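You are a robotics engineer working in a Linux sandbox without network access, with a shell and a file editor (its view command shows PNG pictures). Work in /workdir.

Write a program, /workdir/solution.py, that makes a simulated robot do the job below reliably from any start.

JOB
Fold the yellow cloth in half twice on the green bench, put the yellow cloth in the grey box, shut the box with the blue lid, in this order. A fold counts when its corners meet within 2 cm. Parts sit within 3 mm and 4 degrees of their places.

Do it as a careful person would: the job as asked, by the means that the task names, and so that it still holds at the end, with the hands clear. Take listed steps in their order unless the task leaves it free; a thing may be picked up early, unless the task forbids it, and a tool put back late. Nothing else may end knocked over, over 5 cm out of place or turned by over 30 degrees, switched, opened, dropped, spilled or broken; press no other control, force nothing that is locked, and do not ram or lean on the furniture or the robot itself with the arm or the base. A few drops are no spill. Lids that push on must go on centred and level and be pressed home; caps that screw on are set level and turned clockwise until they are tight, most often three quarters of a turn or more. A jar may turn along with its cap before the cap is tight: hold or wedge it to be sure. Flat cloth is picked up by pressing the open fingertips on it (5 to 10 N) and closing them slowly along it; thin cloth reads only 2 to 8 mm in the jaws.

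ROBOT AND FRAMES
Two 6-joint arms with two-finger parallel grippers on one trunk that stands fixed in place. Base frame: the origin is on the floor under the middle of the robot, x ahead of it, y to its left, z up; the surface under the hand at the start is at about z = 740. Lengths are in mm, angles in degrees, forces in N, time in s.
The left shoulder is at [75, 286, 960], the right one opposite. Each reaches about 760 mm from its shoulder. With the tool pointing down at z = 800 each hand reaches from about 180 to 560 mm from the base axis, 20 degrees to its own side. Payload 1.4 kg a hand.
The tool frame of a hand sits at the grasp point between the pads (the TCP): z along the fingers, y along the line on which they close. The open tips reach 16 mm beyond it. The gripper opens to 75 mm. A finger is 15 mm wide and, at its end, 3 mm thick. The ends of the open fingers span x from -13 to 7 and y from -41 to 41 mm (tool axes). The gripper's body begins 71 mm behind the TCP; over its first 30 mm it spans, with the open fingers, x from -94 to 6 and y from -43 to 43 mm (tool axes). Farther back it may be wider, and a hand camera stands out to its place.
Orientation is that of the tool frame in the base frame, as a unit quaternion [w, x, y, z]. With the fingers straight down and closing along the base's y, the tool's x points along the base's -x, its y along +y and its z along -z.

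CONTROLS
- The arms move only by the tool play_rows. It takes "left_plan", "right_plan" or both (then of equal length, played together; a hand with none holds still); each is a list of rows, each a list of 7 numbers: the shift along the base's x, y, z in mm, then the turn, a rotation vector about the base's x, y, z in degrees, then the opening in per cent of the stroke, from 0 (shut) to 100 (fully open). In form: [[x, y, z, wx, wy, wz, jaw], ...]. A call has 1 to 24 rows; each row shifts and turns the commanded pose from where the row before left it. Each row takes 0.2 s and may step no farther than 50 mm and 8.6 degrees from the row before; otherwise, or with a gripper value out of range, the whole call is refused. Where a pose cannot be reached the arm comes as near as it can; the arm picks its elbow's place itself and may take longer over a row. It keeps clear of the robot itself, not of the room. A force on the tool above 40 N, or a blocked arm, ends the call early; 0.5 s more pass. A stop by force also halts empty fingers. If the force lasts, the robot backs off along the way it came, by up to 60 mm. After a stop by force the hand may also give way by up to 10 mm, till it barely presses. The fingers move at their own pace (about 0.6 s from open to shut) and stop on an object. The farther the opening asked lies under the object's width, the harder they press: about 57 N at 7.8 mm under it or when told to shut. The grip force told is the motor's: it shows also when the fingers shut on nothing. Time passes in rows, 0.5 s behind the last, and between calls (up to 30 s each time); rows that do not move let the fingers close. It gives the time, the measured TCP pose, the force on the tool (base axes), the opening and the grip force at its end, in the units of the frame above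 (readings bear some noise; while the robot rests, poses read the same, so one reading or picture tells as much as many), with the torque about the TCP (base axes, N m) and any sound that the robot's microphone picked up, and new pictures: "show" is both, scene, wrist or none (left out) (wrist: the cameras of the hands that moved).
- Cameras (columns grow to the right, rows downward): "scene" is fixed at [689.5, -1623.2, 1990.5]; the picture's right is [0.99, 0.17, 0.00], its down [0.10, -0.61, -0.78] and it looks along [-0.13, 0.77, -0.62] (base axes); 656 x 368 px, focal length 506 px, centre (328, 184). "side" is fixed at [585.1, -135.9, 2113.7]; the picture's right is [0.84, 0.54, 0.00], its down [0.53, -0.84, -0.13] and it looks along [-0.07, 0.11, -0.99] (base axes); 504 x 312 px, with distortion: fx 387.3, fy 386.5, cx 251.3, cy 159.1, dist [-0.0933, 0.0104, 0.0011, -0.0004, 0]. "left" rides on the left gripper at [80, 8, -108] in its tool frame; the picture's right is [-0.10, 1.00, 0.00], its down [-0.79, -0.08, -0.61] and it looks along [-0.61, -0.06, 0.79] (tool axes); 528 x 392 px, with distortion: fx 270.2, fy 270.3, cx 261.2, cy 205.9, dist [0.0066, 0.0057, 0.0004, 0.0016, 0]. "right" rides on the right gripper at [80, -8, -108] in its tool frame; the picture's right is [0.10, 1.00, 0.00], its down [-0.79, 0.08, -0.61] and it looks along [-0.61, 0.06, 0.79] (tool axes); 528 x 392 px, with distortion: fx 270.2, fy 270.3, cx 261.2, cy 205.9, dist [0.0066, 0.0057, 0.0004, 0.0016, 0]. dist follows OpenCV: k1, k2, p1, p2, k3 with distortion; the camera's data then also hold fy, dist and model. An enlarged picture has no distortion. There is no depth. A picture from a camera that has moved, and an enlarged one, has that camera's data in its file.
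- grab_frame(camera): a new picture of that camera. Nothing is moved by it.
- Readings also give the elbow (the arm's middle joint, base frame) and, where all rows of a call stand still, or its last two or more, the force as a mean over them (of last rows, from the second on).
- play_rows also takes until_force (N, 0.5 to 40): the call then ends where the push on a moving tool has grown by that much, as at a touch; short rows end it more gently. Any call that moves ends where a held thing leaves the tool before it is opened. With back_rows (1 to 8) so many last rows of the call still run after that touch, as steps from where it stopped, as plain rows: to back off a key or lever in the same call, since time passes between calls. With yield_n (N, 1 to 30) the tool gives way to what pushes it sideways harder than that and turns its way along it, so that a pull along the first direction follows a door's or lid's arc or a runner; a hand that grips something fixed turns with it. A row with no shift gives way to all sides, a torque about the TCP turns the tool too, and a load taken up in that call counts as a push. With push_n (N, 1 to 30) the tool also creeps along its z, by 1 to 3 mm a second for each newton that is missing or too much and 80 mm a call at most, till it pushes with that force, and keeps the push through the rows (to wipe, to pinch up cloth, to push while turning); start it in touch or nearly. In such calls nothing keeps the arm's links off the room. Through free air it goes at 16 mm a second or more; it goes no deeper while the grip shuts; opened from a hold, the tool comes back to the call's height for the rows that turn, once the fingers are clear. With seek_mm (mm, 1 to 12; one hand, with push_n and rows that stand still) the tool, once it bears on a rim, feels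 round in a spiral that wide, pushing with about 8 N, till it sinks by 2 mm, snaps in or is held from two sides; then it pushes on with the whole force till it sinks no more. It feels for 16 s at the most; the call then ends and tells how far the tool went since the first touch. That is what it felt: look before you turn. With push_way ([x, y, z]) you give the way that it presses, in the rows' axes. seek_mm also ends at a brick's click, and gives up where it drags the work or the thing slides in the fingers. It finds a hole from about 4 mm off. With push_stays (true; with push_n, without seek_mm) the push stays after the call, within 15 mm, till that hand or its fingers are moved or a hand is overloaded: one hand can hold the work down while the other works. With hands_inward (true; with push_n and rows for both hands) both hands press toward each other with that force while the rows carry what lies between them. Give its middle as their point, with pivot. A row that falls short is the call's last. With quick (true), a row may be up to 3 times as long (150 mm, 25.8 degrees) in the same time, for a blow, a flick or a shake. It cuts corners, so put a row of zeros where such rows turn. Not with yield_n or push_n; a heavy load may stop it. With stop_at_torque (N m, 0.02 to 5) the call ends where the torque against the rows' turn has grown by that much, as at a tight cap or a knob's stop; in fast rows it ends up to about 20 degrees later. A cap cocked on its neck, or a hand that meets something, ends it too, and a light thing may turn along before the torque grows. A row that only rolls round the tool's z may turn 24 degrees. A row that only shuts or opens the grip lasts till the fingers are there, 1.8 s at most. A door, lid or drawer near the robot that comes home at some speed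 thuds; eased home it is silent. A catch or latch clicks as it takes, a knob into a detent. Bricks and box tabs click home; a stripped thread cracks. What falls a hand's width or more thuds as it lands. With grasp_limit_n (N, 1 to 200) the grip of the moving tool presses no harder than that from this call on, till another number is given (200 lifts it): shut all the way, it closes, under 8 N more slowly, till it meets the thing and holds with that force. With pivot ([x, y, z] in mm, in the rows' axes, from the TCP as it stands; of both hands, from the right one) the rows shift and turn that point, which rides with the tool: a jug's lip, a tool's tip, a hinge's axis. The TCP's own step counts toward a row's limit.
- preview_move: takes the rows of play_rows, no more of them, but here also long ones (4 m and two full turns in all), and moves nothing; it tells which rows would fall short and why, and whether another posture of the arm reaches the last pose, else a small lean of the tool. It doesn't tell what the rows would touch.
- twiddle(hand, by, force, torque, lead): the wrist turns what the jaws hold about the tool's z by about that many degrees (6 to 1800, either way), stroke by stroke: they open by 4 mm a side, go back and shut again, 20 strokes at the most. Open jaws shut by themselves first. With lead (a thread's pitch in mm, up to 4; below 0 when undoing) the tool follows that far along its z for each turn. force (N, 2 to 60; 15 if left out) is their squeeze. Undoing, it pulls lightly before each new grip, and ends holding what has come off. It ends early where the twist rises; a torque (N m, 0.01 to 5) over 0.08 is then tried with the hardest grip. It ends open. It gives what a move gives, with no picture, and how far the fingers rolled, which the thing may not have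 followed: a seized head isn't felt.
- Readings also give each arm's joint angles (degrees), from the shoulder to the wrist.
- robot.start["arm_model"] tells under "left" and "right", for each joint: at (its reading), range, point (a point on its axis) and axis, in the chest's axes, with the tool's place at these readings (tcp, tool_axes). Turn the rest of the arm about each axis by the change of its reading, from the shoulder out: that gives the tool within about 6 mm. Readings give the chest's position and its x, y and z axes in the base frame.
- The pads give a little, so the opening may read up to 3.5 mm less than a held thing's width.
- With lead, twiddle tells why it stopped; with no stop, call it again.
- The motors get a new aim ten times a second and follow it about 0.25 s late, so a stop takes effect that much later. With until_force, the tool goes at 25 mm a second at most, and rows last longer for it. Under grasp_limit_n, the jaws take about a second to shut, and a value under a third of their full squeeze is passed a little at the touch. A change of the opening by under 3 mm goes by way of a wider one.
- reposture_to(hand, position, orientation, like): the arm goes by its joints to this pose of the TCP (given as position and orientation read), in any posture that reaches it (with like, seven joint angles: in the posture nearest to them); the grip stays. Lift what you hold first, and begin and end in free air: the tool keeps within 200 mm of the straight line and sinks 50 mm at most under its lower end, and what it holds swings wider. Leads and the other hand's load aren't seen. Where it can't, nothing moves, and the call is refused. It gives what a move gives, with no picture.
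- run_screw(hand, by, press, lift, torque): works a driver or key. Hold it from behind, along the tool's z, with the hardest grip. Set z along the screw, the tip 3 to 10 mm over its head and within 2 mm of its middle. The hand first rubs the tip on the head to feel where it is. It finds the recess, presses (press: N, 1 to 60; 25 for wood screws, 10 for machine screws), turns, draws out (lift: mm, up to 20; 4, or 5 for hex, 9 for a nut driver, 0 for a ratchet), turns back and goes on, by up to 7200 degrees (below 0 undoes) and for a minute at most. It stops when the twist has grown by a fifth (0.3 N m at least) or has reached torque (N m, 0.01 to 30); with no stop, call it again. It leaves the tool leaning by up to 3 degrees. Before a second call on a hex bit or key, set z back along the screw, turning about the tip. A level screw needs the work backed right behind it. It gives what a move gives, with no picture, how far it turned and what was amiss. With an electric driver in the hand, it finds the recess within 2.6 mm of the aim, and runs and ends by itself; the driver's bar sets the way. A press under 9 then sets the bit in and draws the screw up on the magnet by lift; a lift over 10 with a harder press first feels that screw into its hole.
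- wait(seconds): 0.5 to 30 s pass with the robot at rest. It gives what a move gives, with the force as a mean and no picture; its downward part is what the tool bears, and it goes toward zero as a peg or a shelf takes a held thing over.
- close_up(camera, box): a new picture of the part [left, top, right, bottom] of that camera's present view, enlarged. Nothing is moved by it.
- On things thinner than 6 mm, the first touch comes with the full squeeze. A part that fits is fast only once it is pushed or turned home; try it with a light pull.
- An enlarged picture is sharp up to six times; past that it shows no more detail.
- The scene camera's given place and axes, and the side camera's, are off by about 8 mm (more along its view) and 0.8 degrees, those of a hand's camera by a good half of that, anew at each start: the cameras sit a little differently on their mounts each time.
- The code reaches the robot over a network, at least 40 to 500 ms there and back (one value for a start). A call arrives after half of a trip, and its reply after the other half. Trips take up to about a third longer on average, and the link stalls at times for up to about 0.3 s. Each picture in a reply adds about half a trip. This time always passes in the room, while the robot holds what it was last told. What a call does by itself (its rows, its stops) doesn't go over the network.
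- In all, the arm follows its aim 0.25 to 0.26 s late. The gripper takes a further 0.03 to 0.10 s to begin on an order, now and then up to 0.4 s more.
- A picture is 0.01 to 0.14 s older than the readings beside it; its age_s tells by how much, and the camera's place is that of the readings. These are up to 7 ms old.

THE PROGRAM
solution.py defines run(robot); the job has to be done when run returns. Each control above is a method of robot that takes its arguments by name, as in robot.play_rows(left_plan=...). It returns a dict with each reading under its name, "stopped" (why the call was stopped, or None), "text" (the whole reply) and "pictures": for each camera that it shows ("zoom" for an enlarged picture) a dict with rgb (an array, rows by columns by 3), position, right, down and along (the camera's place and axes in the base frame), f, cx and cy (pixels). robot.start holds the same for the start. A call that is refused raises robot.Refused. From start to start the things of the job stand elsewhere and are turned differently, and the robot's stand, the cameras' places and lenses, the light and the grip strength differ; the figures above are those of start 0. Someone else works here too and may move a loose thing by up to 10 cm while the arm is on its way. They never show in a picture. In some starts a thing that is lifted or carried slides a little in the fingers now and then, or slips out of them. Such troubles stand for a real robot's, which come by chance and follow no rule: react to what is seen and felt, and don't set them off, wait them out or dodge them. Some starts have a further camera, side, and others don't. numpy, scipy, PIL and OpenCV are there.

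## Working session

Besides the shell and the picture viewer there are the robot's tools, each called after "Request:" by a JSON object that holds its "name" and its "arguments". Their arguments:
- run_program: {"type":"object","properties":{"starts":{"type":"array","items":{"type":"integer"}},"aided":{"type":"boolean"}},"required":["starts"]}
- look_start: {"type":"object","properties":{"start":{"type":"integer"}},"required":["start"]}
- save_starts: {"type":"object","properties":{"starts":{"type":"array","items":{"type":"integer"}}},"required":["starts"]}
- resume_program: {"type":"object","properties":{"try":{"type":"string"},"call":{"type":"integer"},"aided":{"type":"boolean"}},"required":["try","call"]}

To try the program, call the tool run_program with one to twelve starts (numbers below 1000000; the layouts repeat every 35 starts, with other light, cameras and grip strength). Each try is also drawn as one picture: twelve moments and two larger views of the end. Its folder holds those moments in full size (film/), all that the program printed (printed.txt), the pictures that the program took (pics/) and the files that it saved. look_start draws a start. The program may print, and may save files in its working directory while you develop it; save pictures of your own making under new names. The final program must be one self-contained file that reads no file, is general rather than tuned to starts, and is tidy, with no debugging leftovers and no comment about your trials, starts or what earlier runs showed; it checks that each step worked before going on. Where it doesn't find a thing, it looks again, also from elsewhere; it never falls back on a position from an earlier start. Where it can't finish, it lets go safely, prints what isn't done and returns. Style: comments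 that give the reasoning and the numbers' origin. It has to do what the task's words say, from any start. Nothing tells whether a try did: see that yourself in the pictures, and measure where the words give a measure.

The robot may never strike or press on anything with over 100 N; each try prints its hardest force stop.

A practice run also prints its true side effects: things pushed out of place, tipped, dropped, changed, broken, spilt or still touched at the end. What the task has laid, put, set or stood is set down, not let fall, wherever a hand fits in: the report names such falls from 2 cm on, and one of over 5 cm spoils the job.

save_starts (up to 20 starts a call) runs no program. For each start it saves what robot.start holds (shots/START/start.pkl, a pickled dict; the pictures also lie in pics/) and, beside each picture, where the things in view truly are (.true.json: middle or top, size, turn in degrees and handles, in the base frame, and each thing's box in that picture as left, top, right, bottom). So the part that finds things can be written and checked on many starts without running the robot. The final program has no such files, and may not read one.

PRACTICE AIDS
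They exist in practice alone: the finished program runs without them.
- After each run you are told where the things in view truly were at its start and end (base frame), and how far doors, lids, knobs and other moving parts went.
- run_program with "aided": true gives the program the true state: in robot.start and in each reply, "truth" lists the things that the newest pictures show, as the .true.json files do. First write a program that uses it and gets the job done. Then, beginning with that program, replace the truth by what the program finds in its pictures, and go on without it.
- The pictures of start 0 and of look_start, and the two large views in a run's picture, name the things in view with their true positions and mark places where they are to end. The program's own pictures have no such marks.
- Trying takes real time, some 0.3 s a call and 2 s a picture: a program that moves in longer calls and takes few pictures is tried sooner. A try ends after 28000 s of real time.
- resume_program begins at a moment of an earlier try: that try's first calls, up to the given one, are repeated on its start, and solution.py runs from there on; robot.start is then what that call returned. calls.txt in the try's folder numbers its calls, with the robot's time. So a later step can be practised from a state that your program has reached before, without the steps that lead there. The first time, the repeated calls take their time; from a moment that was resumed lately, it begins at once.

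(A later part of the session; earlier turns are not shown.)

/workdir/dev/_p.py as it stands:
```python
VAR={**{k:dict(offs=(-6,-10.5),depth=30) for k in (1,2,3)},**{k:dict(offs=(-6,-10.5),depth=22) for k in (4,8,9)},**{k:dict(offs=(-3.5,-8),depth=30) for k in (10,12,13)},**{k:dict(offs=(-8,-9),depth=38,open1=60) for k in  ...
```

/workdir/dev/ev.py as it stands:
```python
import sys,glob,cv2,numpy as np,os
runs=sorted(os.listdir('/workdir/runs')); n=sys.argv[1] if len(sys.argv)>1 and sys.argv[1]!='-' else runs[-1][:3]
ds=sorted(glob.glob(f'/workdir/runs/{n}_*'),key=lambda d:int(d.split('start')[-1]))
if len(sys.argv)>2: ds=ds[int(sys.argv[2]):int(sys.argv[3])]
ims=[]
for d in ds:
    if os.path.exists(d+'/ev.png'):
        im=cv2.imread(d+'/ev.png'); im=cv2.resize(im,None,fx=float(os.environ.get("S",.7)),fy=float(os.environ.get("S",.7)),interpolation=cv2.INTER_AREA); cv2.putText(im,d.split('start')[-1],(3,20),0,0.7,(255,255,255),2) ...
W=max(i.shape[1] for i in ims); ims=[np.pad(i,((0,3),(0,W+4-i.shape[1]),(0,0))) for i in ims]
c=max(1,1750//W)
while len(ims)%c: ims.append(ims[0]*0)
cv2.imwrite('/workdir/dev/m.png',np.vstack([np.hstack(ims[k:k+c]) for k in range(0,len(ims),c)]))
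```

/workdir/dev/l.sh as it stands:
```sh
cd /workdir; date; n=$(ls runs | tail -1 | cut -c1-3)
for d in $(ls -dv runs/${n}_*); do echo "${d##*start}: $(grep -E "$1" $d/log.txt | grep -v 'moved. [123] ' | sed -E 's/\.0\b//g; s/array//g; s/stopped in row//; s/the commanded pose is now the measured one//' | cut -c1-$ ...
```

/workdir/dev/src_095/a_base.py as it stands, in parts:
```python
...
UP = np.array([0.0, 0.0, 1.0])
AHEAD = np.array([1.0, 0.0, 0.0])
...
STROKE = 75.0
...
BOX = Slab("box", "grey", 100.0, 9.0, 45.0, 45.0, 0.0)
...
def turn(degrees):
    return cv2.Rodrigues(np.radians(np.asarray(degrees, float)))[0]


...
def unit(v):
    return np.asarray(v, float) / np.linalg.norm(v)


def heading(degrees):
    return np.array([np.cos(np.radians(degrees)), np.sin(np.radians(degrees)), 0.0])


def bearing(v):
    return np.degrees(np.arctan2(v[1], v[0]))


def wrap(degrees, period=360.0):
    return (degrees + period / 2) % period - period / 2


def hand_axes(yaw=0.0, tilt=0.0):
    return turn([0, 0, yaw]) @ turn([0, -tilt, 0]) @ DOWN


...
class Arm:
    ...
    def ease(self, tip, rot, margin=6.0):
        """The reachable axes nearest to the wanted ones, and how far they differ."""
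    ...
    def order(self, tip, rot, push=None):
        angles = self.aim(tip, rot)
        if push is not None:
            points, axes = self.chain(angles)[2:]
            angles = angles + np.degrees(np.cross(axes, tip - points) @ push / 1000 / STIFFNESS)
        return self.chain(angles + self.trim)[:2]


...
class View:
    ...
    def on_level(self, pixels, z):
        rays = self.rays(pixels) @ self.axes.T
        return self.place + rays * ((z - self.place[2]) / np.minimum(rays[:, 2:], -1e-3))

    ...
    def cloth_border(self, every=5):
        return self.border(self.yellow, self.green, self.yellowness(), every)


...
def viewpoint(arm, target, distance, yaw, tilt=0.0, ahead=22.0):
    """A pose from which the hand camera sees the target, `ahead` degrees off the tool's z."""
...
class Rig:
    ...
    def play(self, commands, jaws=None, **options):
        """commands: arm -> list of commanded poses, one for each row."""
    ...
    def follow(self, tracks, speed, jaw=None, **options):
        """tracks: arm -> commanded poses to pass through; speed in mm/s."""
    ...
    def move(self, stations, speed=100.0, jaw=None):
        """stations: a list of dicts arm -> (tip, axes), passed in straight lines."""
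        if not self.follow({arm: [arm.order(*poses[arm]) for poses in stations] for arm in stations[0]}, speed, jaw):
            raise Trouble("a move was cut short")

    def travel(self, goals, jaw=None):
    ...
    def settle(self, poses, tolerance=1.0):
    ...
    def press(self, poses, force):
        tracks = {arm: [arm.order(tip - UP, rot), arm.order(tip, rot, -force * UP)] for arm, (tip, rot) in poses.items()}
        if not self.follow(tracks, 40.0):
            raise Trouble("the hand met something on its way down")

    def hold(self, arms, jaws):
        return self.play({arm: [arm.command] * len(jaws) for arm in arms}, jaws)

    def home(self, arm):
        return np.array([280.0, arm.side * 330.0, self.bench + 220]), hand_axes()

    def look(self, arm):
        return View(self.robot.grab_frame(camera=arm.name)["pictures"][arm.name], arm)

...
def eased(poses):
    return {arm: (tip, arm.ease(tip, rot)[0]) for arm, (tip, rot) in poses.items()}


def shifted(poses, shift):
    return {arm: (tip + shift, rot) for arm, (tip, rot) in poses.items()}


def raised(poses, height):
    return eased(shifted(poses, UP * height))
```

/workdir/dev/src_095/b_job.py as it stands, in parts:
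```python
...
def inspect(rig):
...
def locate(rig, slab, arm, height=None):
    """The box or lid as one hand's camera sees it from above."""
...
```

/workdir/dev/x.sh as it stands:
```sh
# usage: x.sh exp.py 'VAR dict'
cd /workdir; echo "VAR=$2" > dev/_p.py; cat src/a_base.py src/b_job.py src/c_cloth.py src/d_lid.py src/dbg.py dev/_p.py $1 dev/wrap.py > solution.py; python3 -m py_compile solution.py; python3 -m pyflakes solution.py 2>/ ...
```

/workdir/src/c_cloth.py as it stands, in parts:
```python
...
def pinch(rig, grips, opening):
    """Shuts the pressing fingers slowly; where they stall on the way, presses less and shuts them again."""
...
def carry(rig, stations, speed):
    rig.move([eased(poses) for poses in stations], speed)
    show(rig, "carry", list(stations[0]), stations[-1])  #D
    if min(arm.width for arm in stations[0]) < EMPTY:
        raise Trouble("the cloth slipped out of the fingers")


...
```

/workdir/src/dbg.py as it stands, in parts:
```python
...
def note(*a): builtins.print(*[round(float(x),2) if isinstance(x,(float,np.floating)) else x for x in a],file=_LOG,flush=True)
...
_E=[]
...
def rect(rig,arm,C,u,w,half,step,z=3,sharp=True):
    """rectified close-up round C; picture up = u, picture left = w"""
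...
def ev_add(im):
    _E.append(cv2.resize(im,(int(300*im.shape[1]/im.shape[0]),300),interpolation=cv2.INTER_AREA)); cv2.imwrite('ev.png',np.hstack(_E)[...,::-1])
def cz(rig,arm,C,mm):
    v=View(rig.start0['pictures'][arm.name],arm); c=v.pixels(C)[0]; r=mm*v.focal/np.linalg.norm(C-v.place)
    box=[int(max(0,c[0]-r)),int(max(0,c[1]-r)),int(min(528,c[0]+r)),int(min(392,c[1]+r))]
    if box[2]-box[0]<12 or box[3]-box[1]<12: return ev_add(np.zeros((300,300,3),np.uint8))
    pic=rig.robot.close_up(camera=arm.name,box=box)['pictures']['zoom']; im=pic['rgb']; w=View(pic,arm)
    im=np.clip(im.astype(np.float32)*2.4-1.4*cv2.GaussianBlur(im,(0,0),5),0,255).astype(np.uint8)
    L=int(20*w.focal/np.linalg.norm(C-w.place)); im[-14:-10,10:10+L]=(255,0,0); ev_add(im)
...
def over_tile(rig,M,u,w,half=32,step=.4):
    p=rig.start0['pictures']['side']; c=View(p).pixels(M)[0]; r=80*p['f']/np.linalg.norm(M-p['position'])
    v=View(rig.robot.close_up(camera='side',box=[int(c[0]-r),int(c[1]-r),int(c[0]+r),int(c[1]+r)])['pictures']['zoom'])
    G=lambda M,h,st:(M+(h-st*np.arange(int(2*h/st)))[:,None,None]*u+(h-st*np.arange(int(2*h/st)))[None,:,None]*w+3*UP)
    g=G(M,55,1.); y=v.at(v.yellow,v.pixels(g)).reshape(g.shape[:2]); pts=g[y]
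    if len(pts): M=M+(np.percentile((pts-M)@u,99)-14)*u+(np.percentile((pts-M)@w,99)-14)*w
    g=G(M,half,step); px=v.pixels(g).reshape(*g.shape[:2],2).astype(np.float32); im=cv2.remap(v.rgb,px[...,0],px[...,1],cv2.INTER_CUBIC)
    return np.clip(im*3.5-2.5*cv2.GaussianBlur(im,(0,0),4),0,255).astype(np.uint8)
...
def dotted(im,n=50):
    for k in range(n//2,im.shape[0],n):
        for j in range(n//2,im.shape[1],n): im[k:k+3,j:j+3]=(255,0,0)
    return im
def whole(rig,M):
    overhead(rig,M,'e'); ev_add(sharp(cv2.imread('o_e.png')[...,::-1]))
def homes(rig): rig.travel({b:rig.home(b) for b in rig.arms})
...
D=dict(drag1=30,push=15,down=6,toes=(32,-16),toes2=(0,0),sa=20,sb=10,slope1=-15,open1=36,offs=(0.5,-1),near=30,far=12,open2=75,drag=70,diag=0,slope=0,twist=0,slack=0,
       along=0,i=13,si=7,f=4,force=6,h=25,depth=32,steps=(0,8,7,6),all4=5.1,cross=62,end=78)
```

View /workdir/dev/m.png

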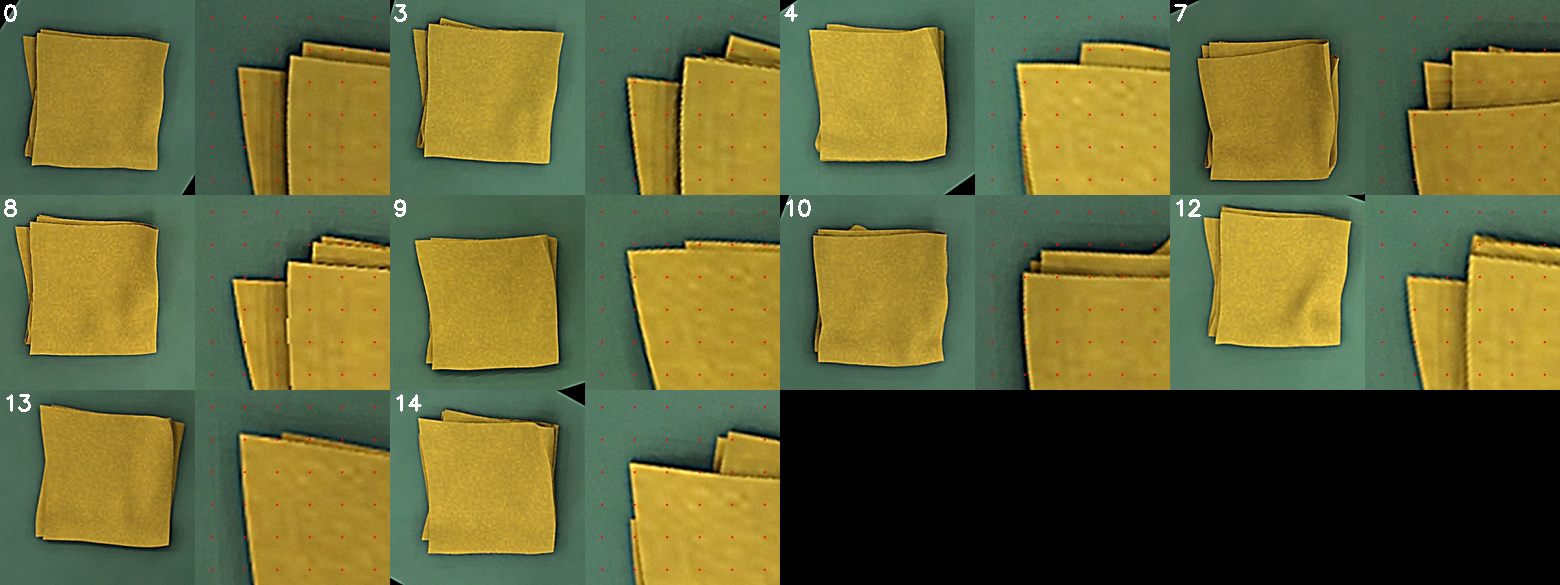

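```bash
cd /workdir && cat dev/e39.py; tail -42 runs/089_start1/solution.py | head -36 | cut -c1-260 | diff - <(tail -36 dev/e39.py) >/dev/null && echo same; cat runs/099_start8/log.txt | tail -32 | cut -c1-200
```

```text
def let_go(rig): raise Done
D.update(diag=0,along=0,low=0,axis=25,extra=0,bias=1,roll=1,least=18,drag=70,gforce=6)
def tz(*a,**k): pass
def ev_corner(rig,s):
    C=max(s.corners,key=lambda p:p@[1,1,0])-[10,10,0]
    rig.travel({b:rig.home(b) for b in rig.arms})
    im=over_tile(rig,C,AHEAD,heading(90),30,.2)
    for k in range(25,300,50):
        for j in range(25,300,50): im[k:k+3,j:j+3]=(255,0,0)
    ev_add(im)
def side_look(rig,C,way,mm=45):
    a=rig.left
    for yaw,tilt,d,h in [(way-90-k,t,d,h) for k in (35,25,15,0) for t in (40,30,20) for d,h in((95,30),(115,30),(115,50))]:
        g={a:(C*[1,1,0]+UP*(rig.bench+h)-d*heading(yaw),hand_axes(yaw,tilt))}
        if a.reaches(*g[a],4) and rig.allows([raised(g,40),g]): break
    else: note('no side view'); return
    note('side',yaw-way,tilt,d,h)
    rig.travel(raised(g,40),75); rig.move([g],80); rig.hold([a],[75]); cz(rig,a,C,mm); _E[-1]=_E[-1][::-1,::-1]; rig.move([raised(g,60)],80); rig.travel({a:rig.home(a)})

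D.update(w0=46,shove=22,tforce=4,side=3,troll=4,tway=12,ta=10,chord=69,axis=45)
def corner_outline(rig,corner,way,back):
    arm=rig.right
    above = {arm: (corner - back + 35 * UP, hand_axes(way, 8))}
    rig.move([raised(above, 25)], 100, STROKE) if np.linalg.norm(arm.tip()-corner)<100 else rig.travel({**raised(above, 35), rig.left: rig.home(rig.left)}, STROKE)
    rig.move([eased(above)], 70)
    rig.settle(eased(above), 2)
    view=rig.look(arm)
    seen = view.on_level(view.cloth_border(1), corner[2] + 3)
    return seen[np.linalg.norm(seen-corner, axis=1) < 80]-3*UP
def even_up(rig, packet):
    arm = rig.right
    k = int(np.argmax((packet.corners - packet.middle) @ heading(45)))
    way = bearing(packet.normals[k] + packet.normals[k - 1]) - 45 + P['tway']
    left=heading(way+90)
    seen=corner_outline(rig,packet.corners[k],way,25*heading(way)+15*left)
    reach=seen@heading(way+55); top=seen[reach>np.percentile(reach,99)].mean(0)
    w0=P['w0']; pin=top-P['ta']*heading(way)-(w0-3)*left+1.5*UP
    rot=arm.ease(pin+w0/2*left,turn(-P['troll']*heading(way))@hand_axes(way,8))[0]
    at=lambda jaw:{arm:(pin+jaw/2*left,rot)}
    rig.move([shifted(at(w0),20*UP),shifted(at(w0),9*UP)],60,w0); rig.settle(shifted(at(w0),9*UP))
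    rig.press(at(w0),P['tforce'])
    jaws=list(np.linspace(w0,w0-3-P['shove'],8)[1:]); jaws+=jaws[-1:]*2
    rig.play({arm:[arm.order(*at(j)[arm],-P['tforce']*UP-P['side']*left) for j in jaws]},jaws)
    got=lambda:(top-arm.tip())@left-arm.width/2
    note('tent',top-packet.corners[k],'pushed',got(),'w',arm.width,'z',arm.tip()[2]-rig.bench)
    P['ez']=1; ez(rig,arm)
    arm.trim=np.zeros(6); here={arm:(arm.tip(),rot)}
    rig.move([shifted(here,6*UP),raised(here,40)],40)
    return top-P['shove']*left, way-P['tway']+45
def find_grip(rig, corner, way):
    way+=P['axis']-45
    seen=corner_outline(rig,corner,way,25*heading(way))-corner
    along,cross=seen@heading(way),seen@heading(way+90)
    tip=np.percentile(along,99.5)
    depth=max([d for d in range(5,50) if np.ptp(cross[along>tip-d-3])<P['chord']],default=5)
    band=cross[along>tip-depth-3]
    note('corner',way,tip,depth,band.min(),band.max())
    return corner+(tip-depth)*heading(way)+(band.min()+band.max())/2*heading(way+90), way
def gather(rig, grip, way):
    arm = rig.right
    grips = eased({arm: (grip, hand_axes(way, 8))})
    rig.move([shifted(grips, 35 * UP), shifted(grips, 9 * UP)], 60, STROKE)
    rig.settle(shifted(grips, 9 * UP))
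    rig.press(grips, P['gforce'])
    rig.hold([arm],list(np.linspace(STROKE, 0, 20)[1:]) + [0, 0])
    note('gather',arm.width)
    arm.trim = np.zeros(6)
    rig.move([grips], 60)
    return grips
def top_view(rig,C):
    a=rig.right
    rig.travel({a:viewpoint(a,C,220,30,-18,18)},75); rig.robot.wait(seconds=10)
    ev_add(rect(rig,a,C,AHEAD,heading(90),37.5,.25,5))
def stow(rig):
    a=rig.right; packet=inspect(rig); C,way=even_up(rig,packet)
    top_view(rig,C-10*heading(45)); rig.travel({a:rig.home(a)}); low_view(rig,rig.left,C,-110,150,75,32)
    grip,way=find_grip(rig,C,way)
    grips=gather(rig,grip,way)
    rig.move([eased(shifted(grips,60*UP-18*heading(45)))],60); side_look(rig,grip+45*UP,45); note('gather lifted',a.width)
    grips=eased(shifted(grips,4*UP+10*heading(45))); rig.move([shifted(grips,12*UP-8*heading(45)),grips],50)
    rig.hold([a], [8, 14, 20, 26, 26]); rig.move([raised(grips, 40), raised(grips, 80)], 60)
    C=grips[a][0]*[1,1,0]+UP*rig.bench+22*heading(way)
    top_view(rig,C-5*heading(45)); rig.travel({a:rig.home(a)})
    low_view(rig,rig.left,C,-110,150,75,32)
    raise Done
settled r 91.4 [529.9 -46.4 765.1] err [-0.1 -0.7 -1.6] [-0.1  0.1 -0.4] F [ 2.7  0.9 -0.8] w 75.1
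margin 0.19 31.0
span 161.51 115.51
settled l 96.2 [423.6  24.8 750.9] err [ 0.2 -1.2  0.2] [-0.2 -0.1 -0. ] F [ 2.6 -1.9 -2.1] w 74.5
settled r 96.2 [516.8 -38.8 748.3] err [-2.5 -0.4 -2.5] [-0.1  0.4  0.2] F [-5.8 -3.7  0.6] w 74.8
  [moved] 68 105.2 yellow cloth [468.0, -4.0, 743.0] 
  [moved] 70 121.9 yellow cloth [466.0, 7.0, 746.0] 
extents [126.0, 125.0] 3.2 2.0
  [moved] 74 126.6 yellow cloth [461.0, 3.0, 812.0] 
carry l 126.6 [421.9  21.5 869.4] err [-1.5 -4.6 -3. ] [-0.4 -0.2 -1.7] F [-2.2 -0.8 -2.5] w 3.2
carry r 126.6 [517.9 -39.6 869. ] err [-1.4 -1.2 -3.4] [  9.4 -10.4 -13.1] F [4.2 0.  0.8] w 2.0
  [moved] 75 129.8 yellow cloth [620.0, -11.0, 816.0] 
carry l 129.8 [613.7  23.5 874.2] err [-2.1 -4.3  1.8] [-0.5  0.2  0. ] F [-6.9  2.9 -1.7] w 3.2
carry r 129.8 [614.9 -88.3 866.8] err [-0.9 -0.6 -5.5] [0.1 0.6 0.4] F [-4.9 -1.3 -0.9] w 2.0
  [moved] 76 135.3 yellow cloth [485.0, -15.0, 749.0] 
  [moved] 77 136.2 yellow cloth [472.0, -16.0, 749.0] 
carry l 136.2 [416.3  23.4 756.7] err [ 0.1 -4.3  0. ] [-0.5  0.4 -0.6] F [ 0.1 -0.7 -1. ] w 3.0
carry r 136.2 [417.  -84.  757.2] err [0.8 3.8 0.5] [ 0.6 -0.2  0.9] F [ 0.6  0.9 -0.2] w 2.0
spot box 0.26 (array([ 504. , -372. ,  785.7]), 0.0)
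spot lid 0.69 (array([572. , 316. , 749.7]), 0.0)
inspect [[404.0, -80.0], [559.0, -104.0], [555.0, 59.0], [410.0, 64.0]] [156.8 163.2 145.2 144.7]
spot box 0.67 (array([ 504. , -376. ,  785.7]), 0.0)
trace box [ 501.5 -374.7  786.4] [-0.2 -0.   0.4] [42 59  5 56] 165 0.16
settled r 157.3 [419.8 -66.7 753.1] err [-0.7 -0.5 -0.7] [-0.3  0.2  0.2] F [-1.7 -0.7  0.5] w 75.0
gather 6.3
  [moved] 98 174.1 yellow cloth [538.0, 32.0, 977.0] 
carry r 174.1 [504.1   1.8 985.1] err [-1.2 -2.1 -6.6] [ 19.2 -28.1   0.1] F [ 2.3  1.1 -0.3] w 6.2
  [moved] 99 178.3 yellow cloth [622.0, -238.0, 966.0] 
carry r 178.3 [ 594.2 -277.6  984.7] err [-2.1  1.  -6.1] [  1.2 -29.2   0.1] F [9.2 2.1 3.2] w 6.2
  [moved] 101 183.9 yellow cloth [528.0, -336.0, 796.0] 
  [moved] 102 186.7 yellow cloth [493.0, -382.0, 757.0] 
carry r 186.7 [ 444.1 -437.7  753.8] err [7.2 2.5 1.1] [-0.1 -1.  -0.1] F [ 3.3 -0.3  1.7] w 6.2
```

```bash
cd /workdir && cp dev/e.py dev/e41.py && cat > dev/e.py <<'EOF'
def let_go(rig): raise Done
def tz(*a,**k): pass
D.update(pt=(30,12),ct=24,depth=22,gt=5,gx=-46,gy=-56,over=22,inset=62,sf=3,sopen=60,nudge=0,w0=46,shove=26,tforce=4,side=3,troll=4,tway=12,ta=10)
def packet_pic(rig,s,all=True):
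    C=max(s.corners,key=lambda p:p@[1,1,0])-[10,10,0]; homes(rig)
    if all: whole(rig,s.middle)
    ev_add(dotted(over_tile(rig,C,AHEAD,heading(90),30,.2)))
def corner_outline(rig,corner,way,back):
    arm=rig.right
    above = {arm: (corner - back + 35 * UP, hand_axes(way, 8))}
    rig.travel({**raised(above, 35), rig.left: rig.home(rig.left)}, STROKE)
    rig.move([eased(above)], 70)
    rig.settle(eased(above), 2)
    view=rig.look(arm)
    seen = view.on_level(view.cloth_border(1), corner[2] + 3)
    return seen[np.linalg.norm(seen-corner, axis=1) < 80]-3*UP
def even_up(rig, packet):
    arm = rig.right
    k = int(np.argmax((packet.corners - packet.middle) @ heading(45)))
    way = bearing(packet.normals[k] + packet.normals[k - 1]) - 45 + P['tway']
    left=heading(way+90)
    seen=corner_outline(rig,packet.corners[k],way,25*heading(way)+15*left)
    reach=seen@heading(way+55); top=seen[reach>np.percentile(reach,99)].mean(0)
    w0=P['w0']; pin=top-P['ta']*heading(way)-(w0-3)*left+1.5*UP
    rot=arm.ease(pin+w0/2*left,turn(-P['troll']*heading(way))@hand_axes(way,8))[0]
    at=lambda jaw:{arm:(pin+jaw/2*left,rot)}
    rig.move([shifted(at(w0),20*UP),shifted(at(w0),9*UP)],60,w0); rig.settle(shifted(at(w0),9*UP))
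    rig.press(at(w0),P['tforce'])
    jaws=list(np.linspace(w0,w0-3-P['shove'],8)[1:]); jaws+=jaws[-1:]*2
    rig.play({arm:[arm.order(*at(j)[arm],-P['tforce']*UP-P['side']*left) for j in jaws]},jaws)
    arm.trim=np.zeros(6); here={arm:(arm.tip(),rot)}
    rig.move([shifted(here,6*UP),raised(here,40)],40)
def pack(rig, packet):
    arm, box = rig.right, rig.places["box"]
    k = int(np.argmin((packet.corners - packet.middle) @ heading(45)))
    way = bearing(packet.middle - packet.corners[k])
    grip = packet.corners[k] + P['depth'] * heading(way) + UP
    grips = eased({arm: (grip, hand_axes(way, P['gt']))})
    rig.travel({**raised(grips, 70), rig.left: rig.home(rig.left)}, STROKE)
    rig.move([shifted(grips, 35 * UP), shifted(grips, 12 * UP)], 60)
    rig.settle(shifted(grips, 12 * UP))
    rig.press(grips, 5)
    pinch(rig, grips, STROKE); note('gather', arm.width)
    rig.move([grips], 60)
    final = 45 + wrap(bearing(box[1][:, 0]), 90)
    end = box[0] * [1, 1, 0] + rig.bench * UP + turn(UP*(final-45))@[P['gx'],P['gy'],0]
    path = [{arm: (end + back * heading(final) + high * UP, hand_axes(final, 0))} for back, high in (
        (205, 250), (180, 205), (110, 125), (48, 66), (15, 30), (0, 12))]
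    rise = [grip + up * UP + along * heading(way) for up, along in ((15, 0), (110, 30), (190, 90), (250, 110))]
    over = path[0][arm][0]
    carry(rig, [{arm: (place, hand_axes(way, tilt))} for place, tilt in zip(rise, (P['gt'], 0, 0, 0))], 70)
    carry(rig, [{arm: (rise[-1] + t * (over - rise[-1]), hand_axes(way + t * (final - way), 0))} for t in (0.25, 0.5, 0.75, 1)], 90)
    carry(rig, path[1:], 50)
    rig.hold([arm], [8, 14, 20, 26, 26])
    rig.move([raised(path[-1], 40), raised(path[-1], 80)], 60)
def slide(rig,arm,pose,shift,force,opening):
    poses=eased({arm:pose})
    rig.travel(raised(poses,80),opening); rig.move([shifted(poses,40*UP),shifted(poses,14*UP)],60); rig.settle(shifted(poses,14*UP),1.5)
    rig.press(poses,force); start=arm.tip(); way=unit(shift); length=np.linalg.norm(shift); sent=0
    tip,rot=poses[arm]
    for _ in range(3):
        rest=length-(arm.tip()-start)@way
        if rest<2: break
        rig.follow({arm:[arm.order(tip+(sent+t*rest)*way,rot,-force*UP) for t in (.5,1)]},25); sent+=rest
        note('slide',length,(arm.tip()-start),arm.force)
    arm.trim=np.zeros(6); here={arm:(arm.tip(),rot)}
    rig.move([shifted(here,8*UP),shifted(here,50*UP),raised(here,90)],50)
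def in_box(rig):
    box,view=locate(rig,BOX,rig.right); B=box[0]-41*UP; R=turn(UP*wrap(bearing(box[1][:,0]),90))
    ev_add(rect(rig,rig.right,B,R[:,0],R[:,1],105,.5))
    rows,columns=np.nonzero(ndimage.binary_opening(view.yellow,iterations=1))
    seen=(view.on_level(np.c_[columns,rows],B[2]+4)-B)@R
    reach=seen@heading(55); top=seen[reach>np.percentile(reach,99.9)].mean(0)
    note('in box',top,np.percentile(seen,[.2,99.8],axis=0)[:,:2].T.ravel())
    return B,R,top
def corner_view(rig,B,R,C):
    a=rig.right
    rig.travel({a:viewpoint(a,C,200,15,-14,16)},75); rig.hold([a],[75]); ev_add(rect(rig,a,C,R[:,0],R[:,1],37.5,.25,3))
def stage(rig,n,s):
    if n==2:
        packet_pic(rig,s)
        if P['nudge']: even_up(rig,s); packet_pic(rig,s,False); s=inspect(rig)
        else: ev_add(np.zeros((300,300,3),np.uint8))
        locate(rig,BOX,rig.right); pack(rig,s); a=rig.right
        B,R,top=in_box(rig); corner_view(rig,B,R,B+R@[top[0]-15,68,0])
        spot=B+R@[top[0]-16-P['sopen']/2,top[1]-P['inset'],5]
        slide(rig,a,(spot,hand_axes(bearing(R[:,0])-90,5)),R@[0,97-top[1]+P['over'],0],P['sf'],P['sopen'])
        B,R,top2=in_box(rig); C=B+R@[top[0]-15,68,0]; corner_view(rig,B,R,C)
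        g={a:(C+R@[62,0,52],hand_axes(180,0))}
        g=viewpoint(a,C+R@[10,10,0],190,75,15,25)
        if g: rig.travel({a:g},75); rig.hold([a],[75]); cz(rig,a,C+R@[0,10,10],55); _E[-1]=_E[-1][::-1,::-1]; ev_add(np.zeros((300,3,3),np.uint8))
        homes(rig); raise Done
EOF
bash dev/x.sh dev/e.py "{1:dict(),2:dict(nudge=1),3:dict(nudge=1,w0=56),4:dict(inset=80),8:dict(inset=80,nudge=1),9:dict(inset=80,nudge=1,w0=56),10:dict(over=32),12:dict(over=32,nudge=1),13:dict(over=32,inset=80,sf=2),14:dict(over=32,inset=80,sf=5,nudge=1,w0=38),22:dict(inset=100,over=28),23:dict(inset=100,over=28,nudge=1,w0=38)}"
```

```text
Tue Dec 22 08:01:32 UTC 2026
```

Request:
{"name": "run_program", "arguments": {"starts": [1,2,3,4,8,9,10,12,13,14,22,23], "aided": true}}

```text
start 1: the program ran to its end; ended at 32 s after 25 calls; force stops 0; side effects: none; picture: runs/100_start1/film.png
truly, at the start (base frame, mm): yellow cloth middle [479.0, -72.0, 741.0]; green bench top [599.0, -50.0, 740.0], turned -90.0 degrees; box top [450.0, -370.0, 744.0], turned -90.0 degrees; blue lid middle [436.0, 246.0, 758.0], turned 1.0 degrees; grey box middle [450.0, -370.0, 762.0], turned -90.0 degrees
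truly, at the end (base frame, mm): yellow cloth middle [479.0, -72.0, 741.0]; green bench top [599.0, -50.0, 740.0], turned -90.0 degrees; box top [450.0, -370.0, 744.0], turned -90.0 degrees; blue lid middle [436.0, 246.0, 758.0], turned 1.0 degrees; grey box middle [450.0, -370.0, 762.0], turned -90.0 degrees
fold: there is no room to lay the cloth

start 2: the program ran to its end; ended at 226 s after 142 calls; force stops 0; side effects: none; picture: runs/100_start2/film.png
truly, at the start (base frame, mm): yellow cloth middle [447.0, -26.0, 741.0]; green bench top [549.0, -50.0, 740.0], turned -90.0 degrees; box top [400.0, -370.0, 744.0], turned -90.0 degrees; blue lid middle [412.0, 326.0, 758.0], turned -103.0 degrees; grey box middle [400.0, -370.0, 762.0], turned -90.0 degrees
truly, at the end (base frame, mm): yellow cloth middle [407.0, -346.0, 757.0]; green bench top [549.0, -50.0, 740.0], turned -90.0 degrees; box top [400.0, -370.0, 744.0], turned -90.0 degrees; blue lid middle [412.0, 326.0, 758.0], turned -103.0 degrees; grey box middle [400.0, -370.0, 762.0], turned -90.0 degrees

start 3: the program ran to its end; ended at 255 s after 139 calls; force stops 0; side effects: none; picture: runs/100_start3/film.png
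truly, at the start (base frame, mm): yellow cloth middle [392.0, 21.0, 741.0]; green bench top [549.0, 0.0, 740.0], turned -90.0 degrees; box top [400.0, -320.0, 744.0], turned -90.0 degrees; blue lid middle [432.0, 356.0, 758.0], turned 54.0 degrees; grey box middle [400.0, -320.0, 762.0], turned -90.0 degrees
truly, at the end (base frame, mm): yellow cloth middle [408.0, -308.0, 760.0]; green bench top [549.0, 0.0, 740.0], turned -90.0 degrees; box top [400.0, -320.0, 744.0], turned -90.0 degrees; blue lid middle [432.0, 356.0, 758.0], turned 54.0 degrees; grey box middle [400.0, -320.0, 762.0], turned -90.0 degrees

start 4: the program ran to its end; ended at 197 s after 124 calls; force stops 0; side effects: none; picture: runs/100_start4/film.png
truly, at the start (base frame, mm): yellow cloth middle [375.0, 2.0, 741.0]; green bench top [549.0, 0.0, 740.0], turned -90.0 degrees; box top [400.0, -320.0, 744.0], turned -90.0 degrees; blue lid middle [519.0, 420.0, 758.0], turned 106.0 degrees; grey box middle [400.0, -320.0, 762.0], turned -90.0 degrees
truly, at the end (base frame, mm): yellow cloth middle [397.0, -304.0, 754.0]; green bench top [549.0, 0.0, 740.0], turned -90.0 degrees; box top [400.0, -320.0, 744.0], turned -90.0 degrees; blue lid middle [519.0, 420.0, 758.0], turned 106.0 degrees; grey box middle [400.0, -320.0, 762.0], turned -90.0 degrees

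start 8: the program ran to its end; ended at 226 s after 141 calls; force stops 0; side effects: none; picture: runs/100_start8/film.png
truly, at the start (base frame, mm): yellow cloth middle [514.0, -42.0, 741.0]; green bench top [649.0, -50.0, 740.0], turned -90.0 degrees; box top [500.0, -370.0, 744.0], turned -90.0 degrees; blue lid middle [570.0, 317.0, 758.0], turned 94.0 degrees; grey box middle [500.0, -370.0, 762.0], turned -90.0 degrees
truly, at the end (base frame, mm): yellow cloth middle [494.0, -338.0, 759.0]; green bench top [649.0, -50.0, 740.0], turned -90.0 degrees; box top [500.0, -370.0, 744.0], turned -90.0 degrees; blue lid middle [570.0, 317.0, 758.0], turned 94.0 degrees; grey box middle [500.0, -370.0, 762.0], turned -90.0 degrees

start 9: the program ran to its end; ended at 221 s after 134 calls; force stops 0; side effects: none; picture: runs/100_start9/film.png
truly, at the start (base frame, mm): yellow cloth middle [396.0, -46.0, 741.0]; green bench top [549.0, 0.0, 740.0], turned -90.0 degrees; box top [400.0, -320.0, 744.0], turned -90.0 degrees; blue lid middle [459.0, 301.0, 758.0], turned -161.0 degrees; grey box middle [400.0, -320.0, 762.0], turned -90.0 degrees
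truly, at the end (base frame, mm): yellow cloth middle [407.0, -306.0, 757.0]; green bench top [549.0, 0.0, 740.0], turned -90.0 degrees; box top [400.0, -320.0, 744.0], turned -90.0 degrees; blue lid middle [459.0, 301.0, 758.0], turned -161.0 degrees; grey box middle [400.0, -320.0, 762.0], turned -90.0 degrees

start 10: the program ran to its end; ended at 242 s after 122 calls; force stops 0; side effects: none; picture: runs/100_start10/film.png
truly, at the start (base frame, mm): yellow cloth middle [380.0, -56.0, 741.0]; green bench top [549.0, -50.0, 740.0], turned -90.0 degrees; box top [400.0, -370.0, 744.0], turned -90.0 degrees; blue lid middle [454.0, 301.0, 758.0], turned 178.0 degrees; grey box middle [400.0, -370.0, 762.0], turned -90.0 degrees
truly, at the end (base frame, mm): yellow cloth middle [404.0, -344.0, 759.0]; green bench top [549.0, -50.0, 740.0], turned -90.0 degrees; box top [400.0, -370.0, 744.0], turned -90.0 degrees; blue lid middle [454.0, 301.0, 758.0], turned 178.0 degrees; grey box middle [400.0, -370.0, 762.0], turned -90.0 degrees

start 12: the program ran to its end; ended at 237 s after 137 calls; force stops 0; side effects: none; picture: runs/100_start12/film.png
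truly, at the start (base frame, mm): yellow cloth middle [458.0, -19.0, 741.0]; green bench top [599.0, 0.0, 740.0], turned -90.0 degrees; box top [450.0, -320.0, 744.0], turned -90.0 degrees; blue lid middle [472.0, 371.0, 758.0], turned 111.0 degrees; grey box middle [450.0, -320.0, 762.0], turned -90.0 degrees
truly, at the end (base frame, mm): yellow cloth middle [472.0, -295.0, 758.0]; green bench top [599.0, 0.0, 740.0], turned -90.0 degrees; box top [450.0, -320.0, 744.0], turned -90.0 degrees; blue lid middle [472.0, 371.0, 758.0], turned 111.0 degrees; grey box middle [450.0, -320.0, 762.0], turned -90.0 degrees

start 13: the program ran to its end; ended at 218 s after 119 calls; force stops 0; side effects: none; picture: runs/100_start13/film.png
truly, at the start (base frame, mm): yellow cloth middle [426.0, -17.0, 741.0]; green bench top [599.0, 0.0, 740.0], turned -90.0 degrees; box top [450.0, -320.0, 744.0], turned -90.0 degrees; blue lid middle [504.0, 355.0, 758.0], turned 124.0 degrees; grey box middle [450.0, -320.0, 762.0], turned -90.0 degrees
truly, at the end (base frame, mm): yellow cloth middle [447.0, -297.0, 757.0]; green bench top [599.0, 0.0, 740.0], turned -90.0 degrees; box top [450.0, -320.0, 744.0], turned -90.0 degrees; blue lid middle [504.0, 355.0, 758.0], turned 124.0 degrees; grey box middle [450.0, -320.0, 762.0], turned -90.0 degrees

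start 14: the program ran to its end; ended at 240 s after 139 calls; force stops 0; side effects: none; picture: runs/100_start14/film.png
truly, at the start (base frame, mm): yellow cloth middle [416.0, -40.0, 741.0]; green bench top [549.0, -50.0, 740.0], turned -90.0 degrees; box top [400.0, -370.0, 744.0], turned -90.0 degrees; blue lid middle [440.0, 389.0, 758.0], turned -97.0 degrees; grey box middle [400.0, -370.0, 762.0], turned -90.0 degrees
truly, at the end (base frame, mm): yellow cloth middle [412.0, -332.0, 760.0]; green bench top [549.0, -50.0, 740.0], turned -90.0 degrees; box top [400.0, -370.0, 744.0], turned -90.0 degrees; blue lid middle [440.0, 389.0, 758.0], turned -97.0 degrees; grey box middle [400.0, -370.0, 762.0], turned -90.0 degrees

start 22: the program ran to its end; ended at 223 s after 123 calls; force stops 0; side effects: none; picture: runs/100_start22/film.png
truly, at the start (base frame, mm): yellow cloth middle [412.0, -37.0, 741.0]; green bench top [549.0, -50.0, 740.0], turned -90.0 degrees; box top [400.0, -370.0, 744.0], turned -90.0 degrees; blue lid middle [371.0, 266.0, 758.0], turned 139.0 degrees; grey box middle [400.0, -370.0, 762.0], turned -90.0 degrees
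truly, at the end (base frame, mm): yellow cloth middle [399.0, -357.0, 758.0]; green bench top [549.0, -50.0, 740.0], turned -90.0 degrees; box top [400.0, -370.0, 744.0], turned -90.0 degrees; blue lid middle [371.0, 266.0, 758.0], turned 139.0 degrees; grey box middle [400.0, -370.0, 762.0], turned -90.0 degrees

start 23: the program ran to its end; ended at 268 s after 132 calls; force stops 0; side effects: none; picture: runs/100_start23/film.png
truly, at the start (base frame, mm): yellow cloth middle [369.0, -37.0, 741.0]; green bench top [549.0, -50.0, 740.0], turned -90.0 degrees; box top [400.0, -370.0, 744.0], turned -90.0 degrees; blue lid middle [507.0, 324.0, 758.0], turned 144.0 degrees; grey box middle [400.0, -370.0, 762.0], turned -90.0 degrees
truly, at the end (base frame, mm): yellow cloth middle [412.0, -333.0, 761.0]; green bench top [549.0, -50.0, 740.0], turned -90.0 degrees; box top [400.0, -370.0, 744.0], turned -90.0 degrees; blue lid middle [507.0, 324.0, 758.0], turned 144.0 degrees; grey box middle [400.0, -370.0, 762.0], turned -90.0 degrees
```

```bash
cd /workdir && W=70 bash dev/l.sh 'TROUBLE|^extents|^gather [0-9]|in box|^slide|STOPPED|grey box' | cut -c1-520; S=.68 X=2200 python3 dev/ev.py - 0 12
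```

```text
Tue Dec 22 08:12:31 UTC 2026
1: TROUBLE fold there is no room to lay the cloth|
2: extents [117, 112] 3.4 3.1|gather 8.3|in box [72.1 63.   4. ] [-60.2  89.4 -81.3  67.5]|slide 55.98 [ 2.7 43.1 -0.9] [ 2.1 -2.5  2.6]|slide 55.98 [ 2.8 53.7 -1.3] [ 0.6 -2.9  5.5]|slide 55.98 [ 3.  57.6 -1. ] [ 1.  -3.8  3.8]|in box [84.6 98.5  4. ] [-60.8  84.6 -48.   99.6]|
3: STOPPED 92.2 [' 12 (right hand): the held thing left the tool; '] [5.3|extents [128, 125] 3.6 3.1|gather 6.5|in box [67.3 72.3  4. ] [-56.2  72.2 -77.8  71.6]|slide 46.71 [-1.  30.3 -1.4] [ 0.2 -4.1  7.2]|slide 46.71 [-0.9 50.3 -2.7] [-4.3 -1.8  6.1]|in box [72.5 91.3  4. ] [-59.5  81.8 -52.5  95. ]|
4: extents [116, 113] 3.9 3.3|gather 6.4|in box [43.2 96.4  4. ] [-62.9  63.7 -78.1  95.6]|slide 22.55 [ 0.2  9.4 -0.3] [ 1.3 -3.2  3.3]|slide 22.55 [ 0.  24.  -0.2] [ 1.2 -2.6  3.8]|in box [51.  91.5  4. ] [-66.5  66.  -65.5  97. ]|
8: extents [115, 114] 4.2 3.3|gather 9.2|in box [68.8 47.8  4. ] [-65.2  76.2 -99.   48.6]|slide 71.22 [ 2.3 45.8  1.4] [ 2.9 -4.9  2.4]|slide 71.22 [ 1.8 69.   1. ] [ 0.5 -4.3  6.3]|slide 71.22 [ 1.7 70.6  1. ] [ 0.2 -4.5  5.4]|in box [75.9 92.9  4. ] [-73.9  80.5 -48.6  92.3]|
9: extents [117, 114] 3.7 3.5|gather 4.5|in box [50.3 94.3  4. ] [-52.3  69.2 -83.8  93.3]|slide 24.73 [ 1.2  9.7 -0.5] [-0.9 -4.6  6.4]|slide 24.73 [ 2.2 23.4 -0.4] [-1.2 -2.4  5.7]|in box [61.9 94.7  4. ] [-48.4  72.7 -73.3  97.1]|
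10: extents [114, 115] 3.7 4.1|gather 4.9|in box [75.5 63.2  4. ] [-63.2  82.7 -77.9  73.3]|slide 65.78 [ 0.5 49.5 -1.9] [ 0.7 -4.2  4.6]|slide 65.78 [-0.8 70.3 -2.2] [-0.3 -1.3  2.5]|in box [69.1 96.4  4. ] [-69.   80.9 -41.8  97.6]|
12: extents [118, 113] 3.8 3.7|gather 5.7|in box [100.2  64.7   4. ] [-44.1 111.3 -80.7  67.7]|slide 64.34 [-0.9 50.4 -1.4] [ 0.7 -2.6  5.1]|slide 64.34 [-2.5 65.8 -2.2] [-0.9 -2.   3.5]|in box [88.1 99.6  4. ] [-43.  107.  -43.6 101.4]|
13: extents [121, 113] 5.1 3.3|gather 4.7|in box [52.6 88.5  4. ] [-63.6  61.  -83.   87.8]|slide 40.51 [ 2.  26.1 -0.8] [ 3.1 -4.6  4.5]|slide 40.51 [ 1.6 42.6 -0.9] [ 0.3 -1.5  5.5]|in box [ 57.9 100.1   4. ] [-64.9  72.8 -61.6 100. ]|
14: extents [120, 114] 3.7 4.8|gather 5.9|in box [85.8 51.8  4. ] [-50.7 102.7 -89.   63.7]|slide 77.16 [-0.9 54.9 -0.4] [ 1.6 -3.9  8.1]|slide 77.16 [ 0.1 79.7 -0.1] [ 1.6 -3.6  7.2]|in box [71.  94.1  4. ] [-55.2  93.7 -22.9  98.3]|
22: extents [120, 129] 9.9 3.2|gather 4.8|in box [55.6 77.9  4. ] [-68.5  83.5 -82.6  76.9]|slide 47.14 [ 0.6 26.8 -1.8] [ 0.5 -5.   6.5]|slide 47.14 [ 3.4 45.8 -2.4] [-2.5 -3.2  7.8]|in box [62.8 82.8  4. ] [-64.5  86.6 -56.6  87. ]|
23: extents [115, 112] 3.8 3.3|gather 6.2|in box [82.2 65.1  4. ] [-48.5  89.3 -81.2  71.4]|slide 59.94 [ 0.4 38.2 -0.4] [ 0.7 -4.3  5.6]|slide 59.94 [ 0.7 59.9  0.4] [-2.7 -4.2  5.3]|in box [95.3 96.3  4. ] [-53.2  99.2 -30.7  99.4]|
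```

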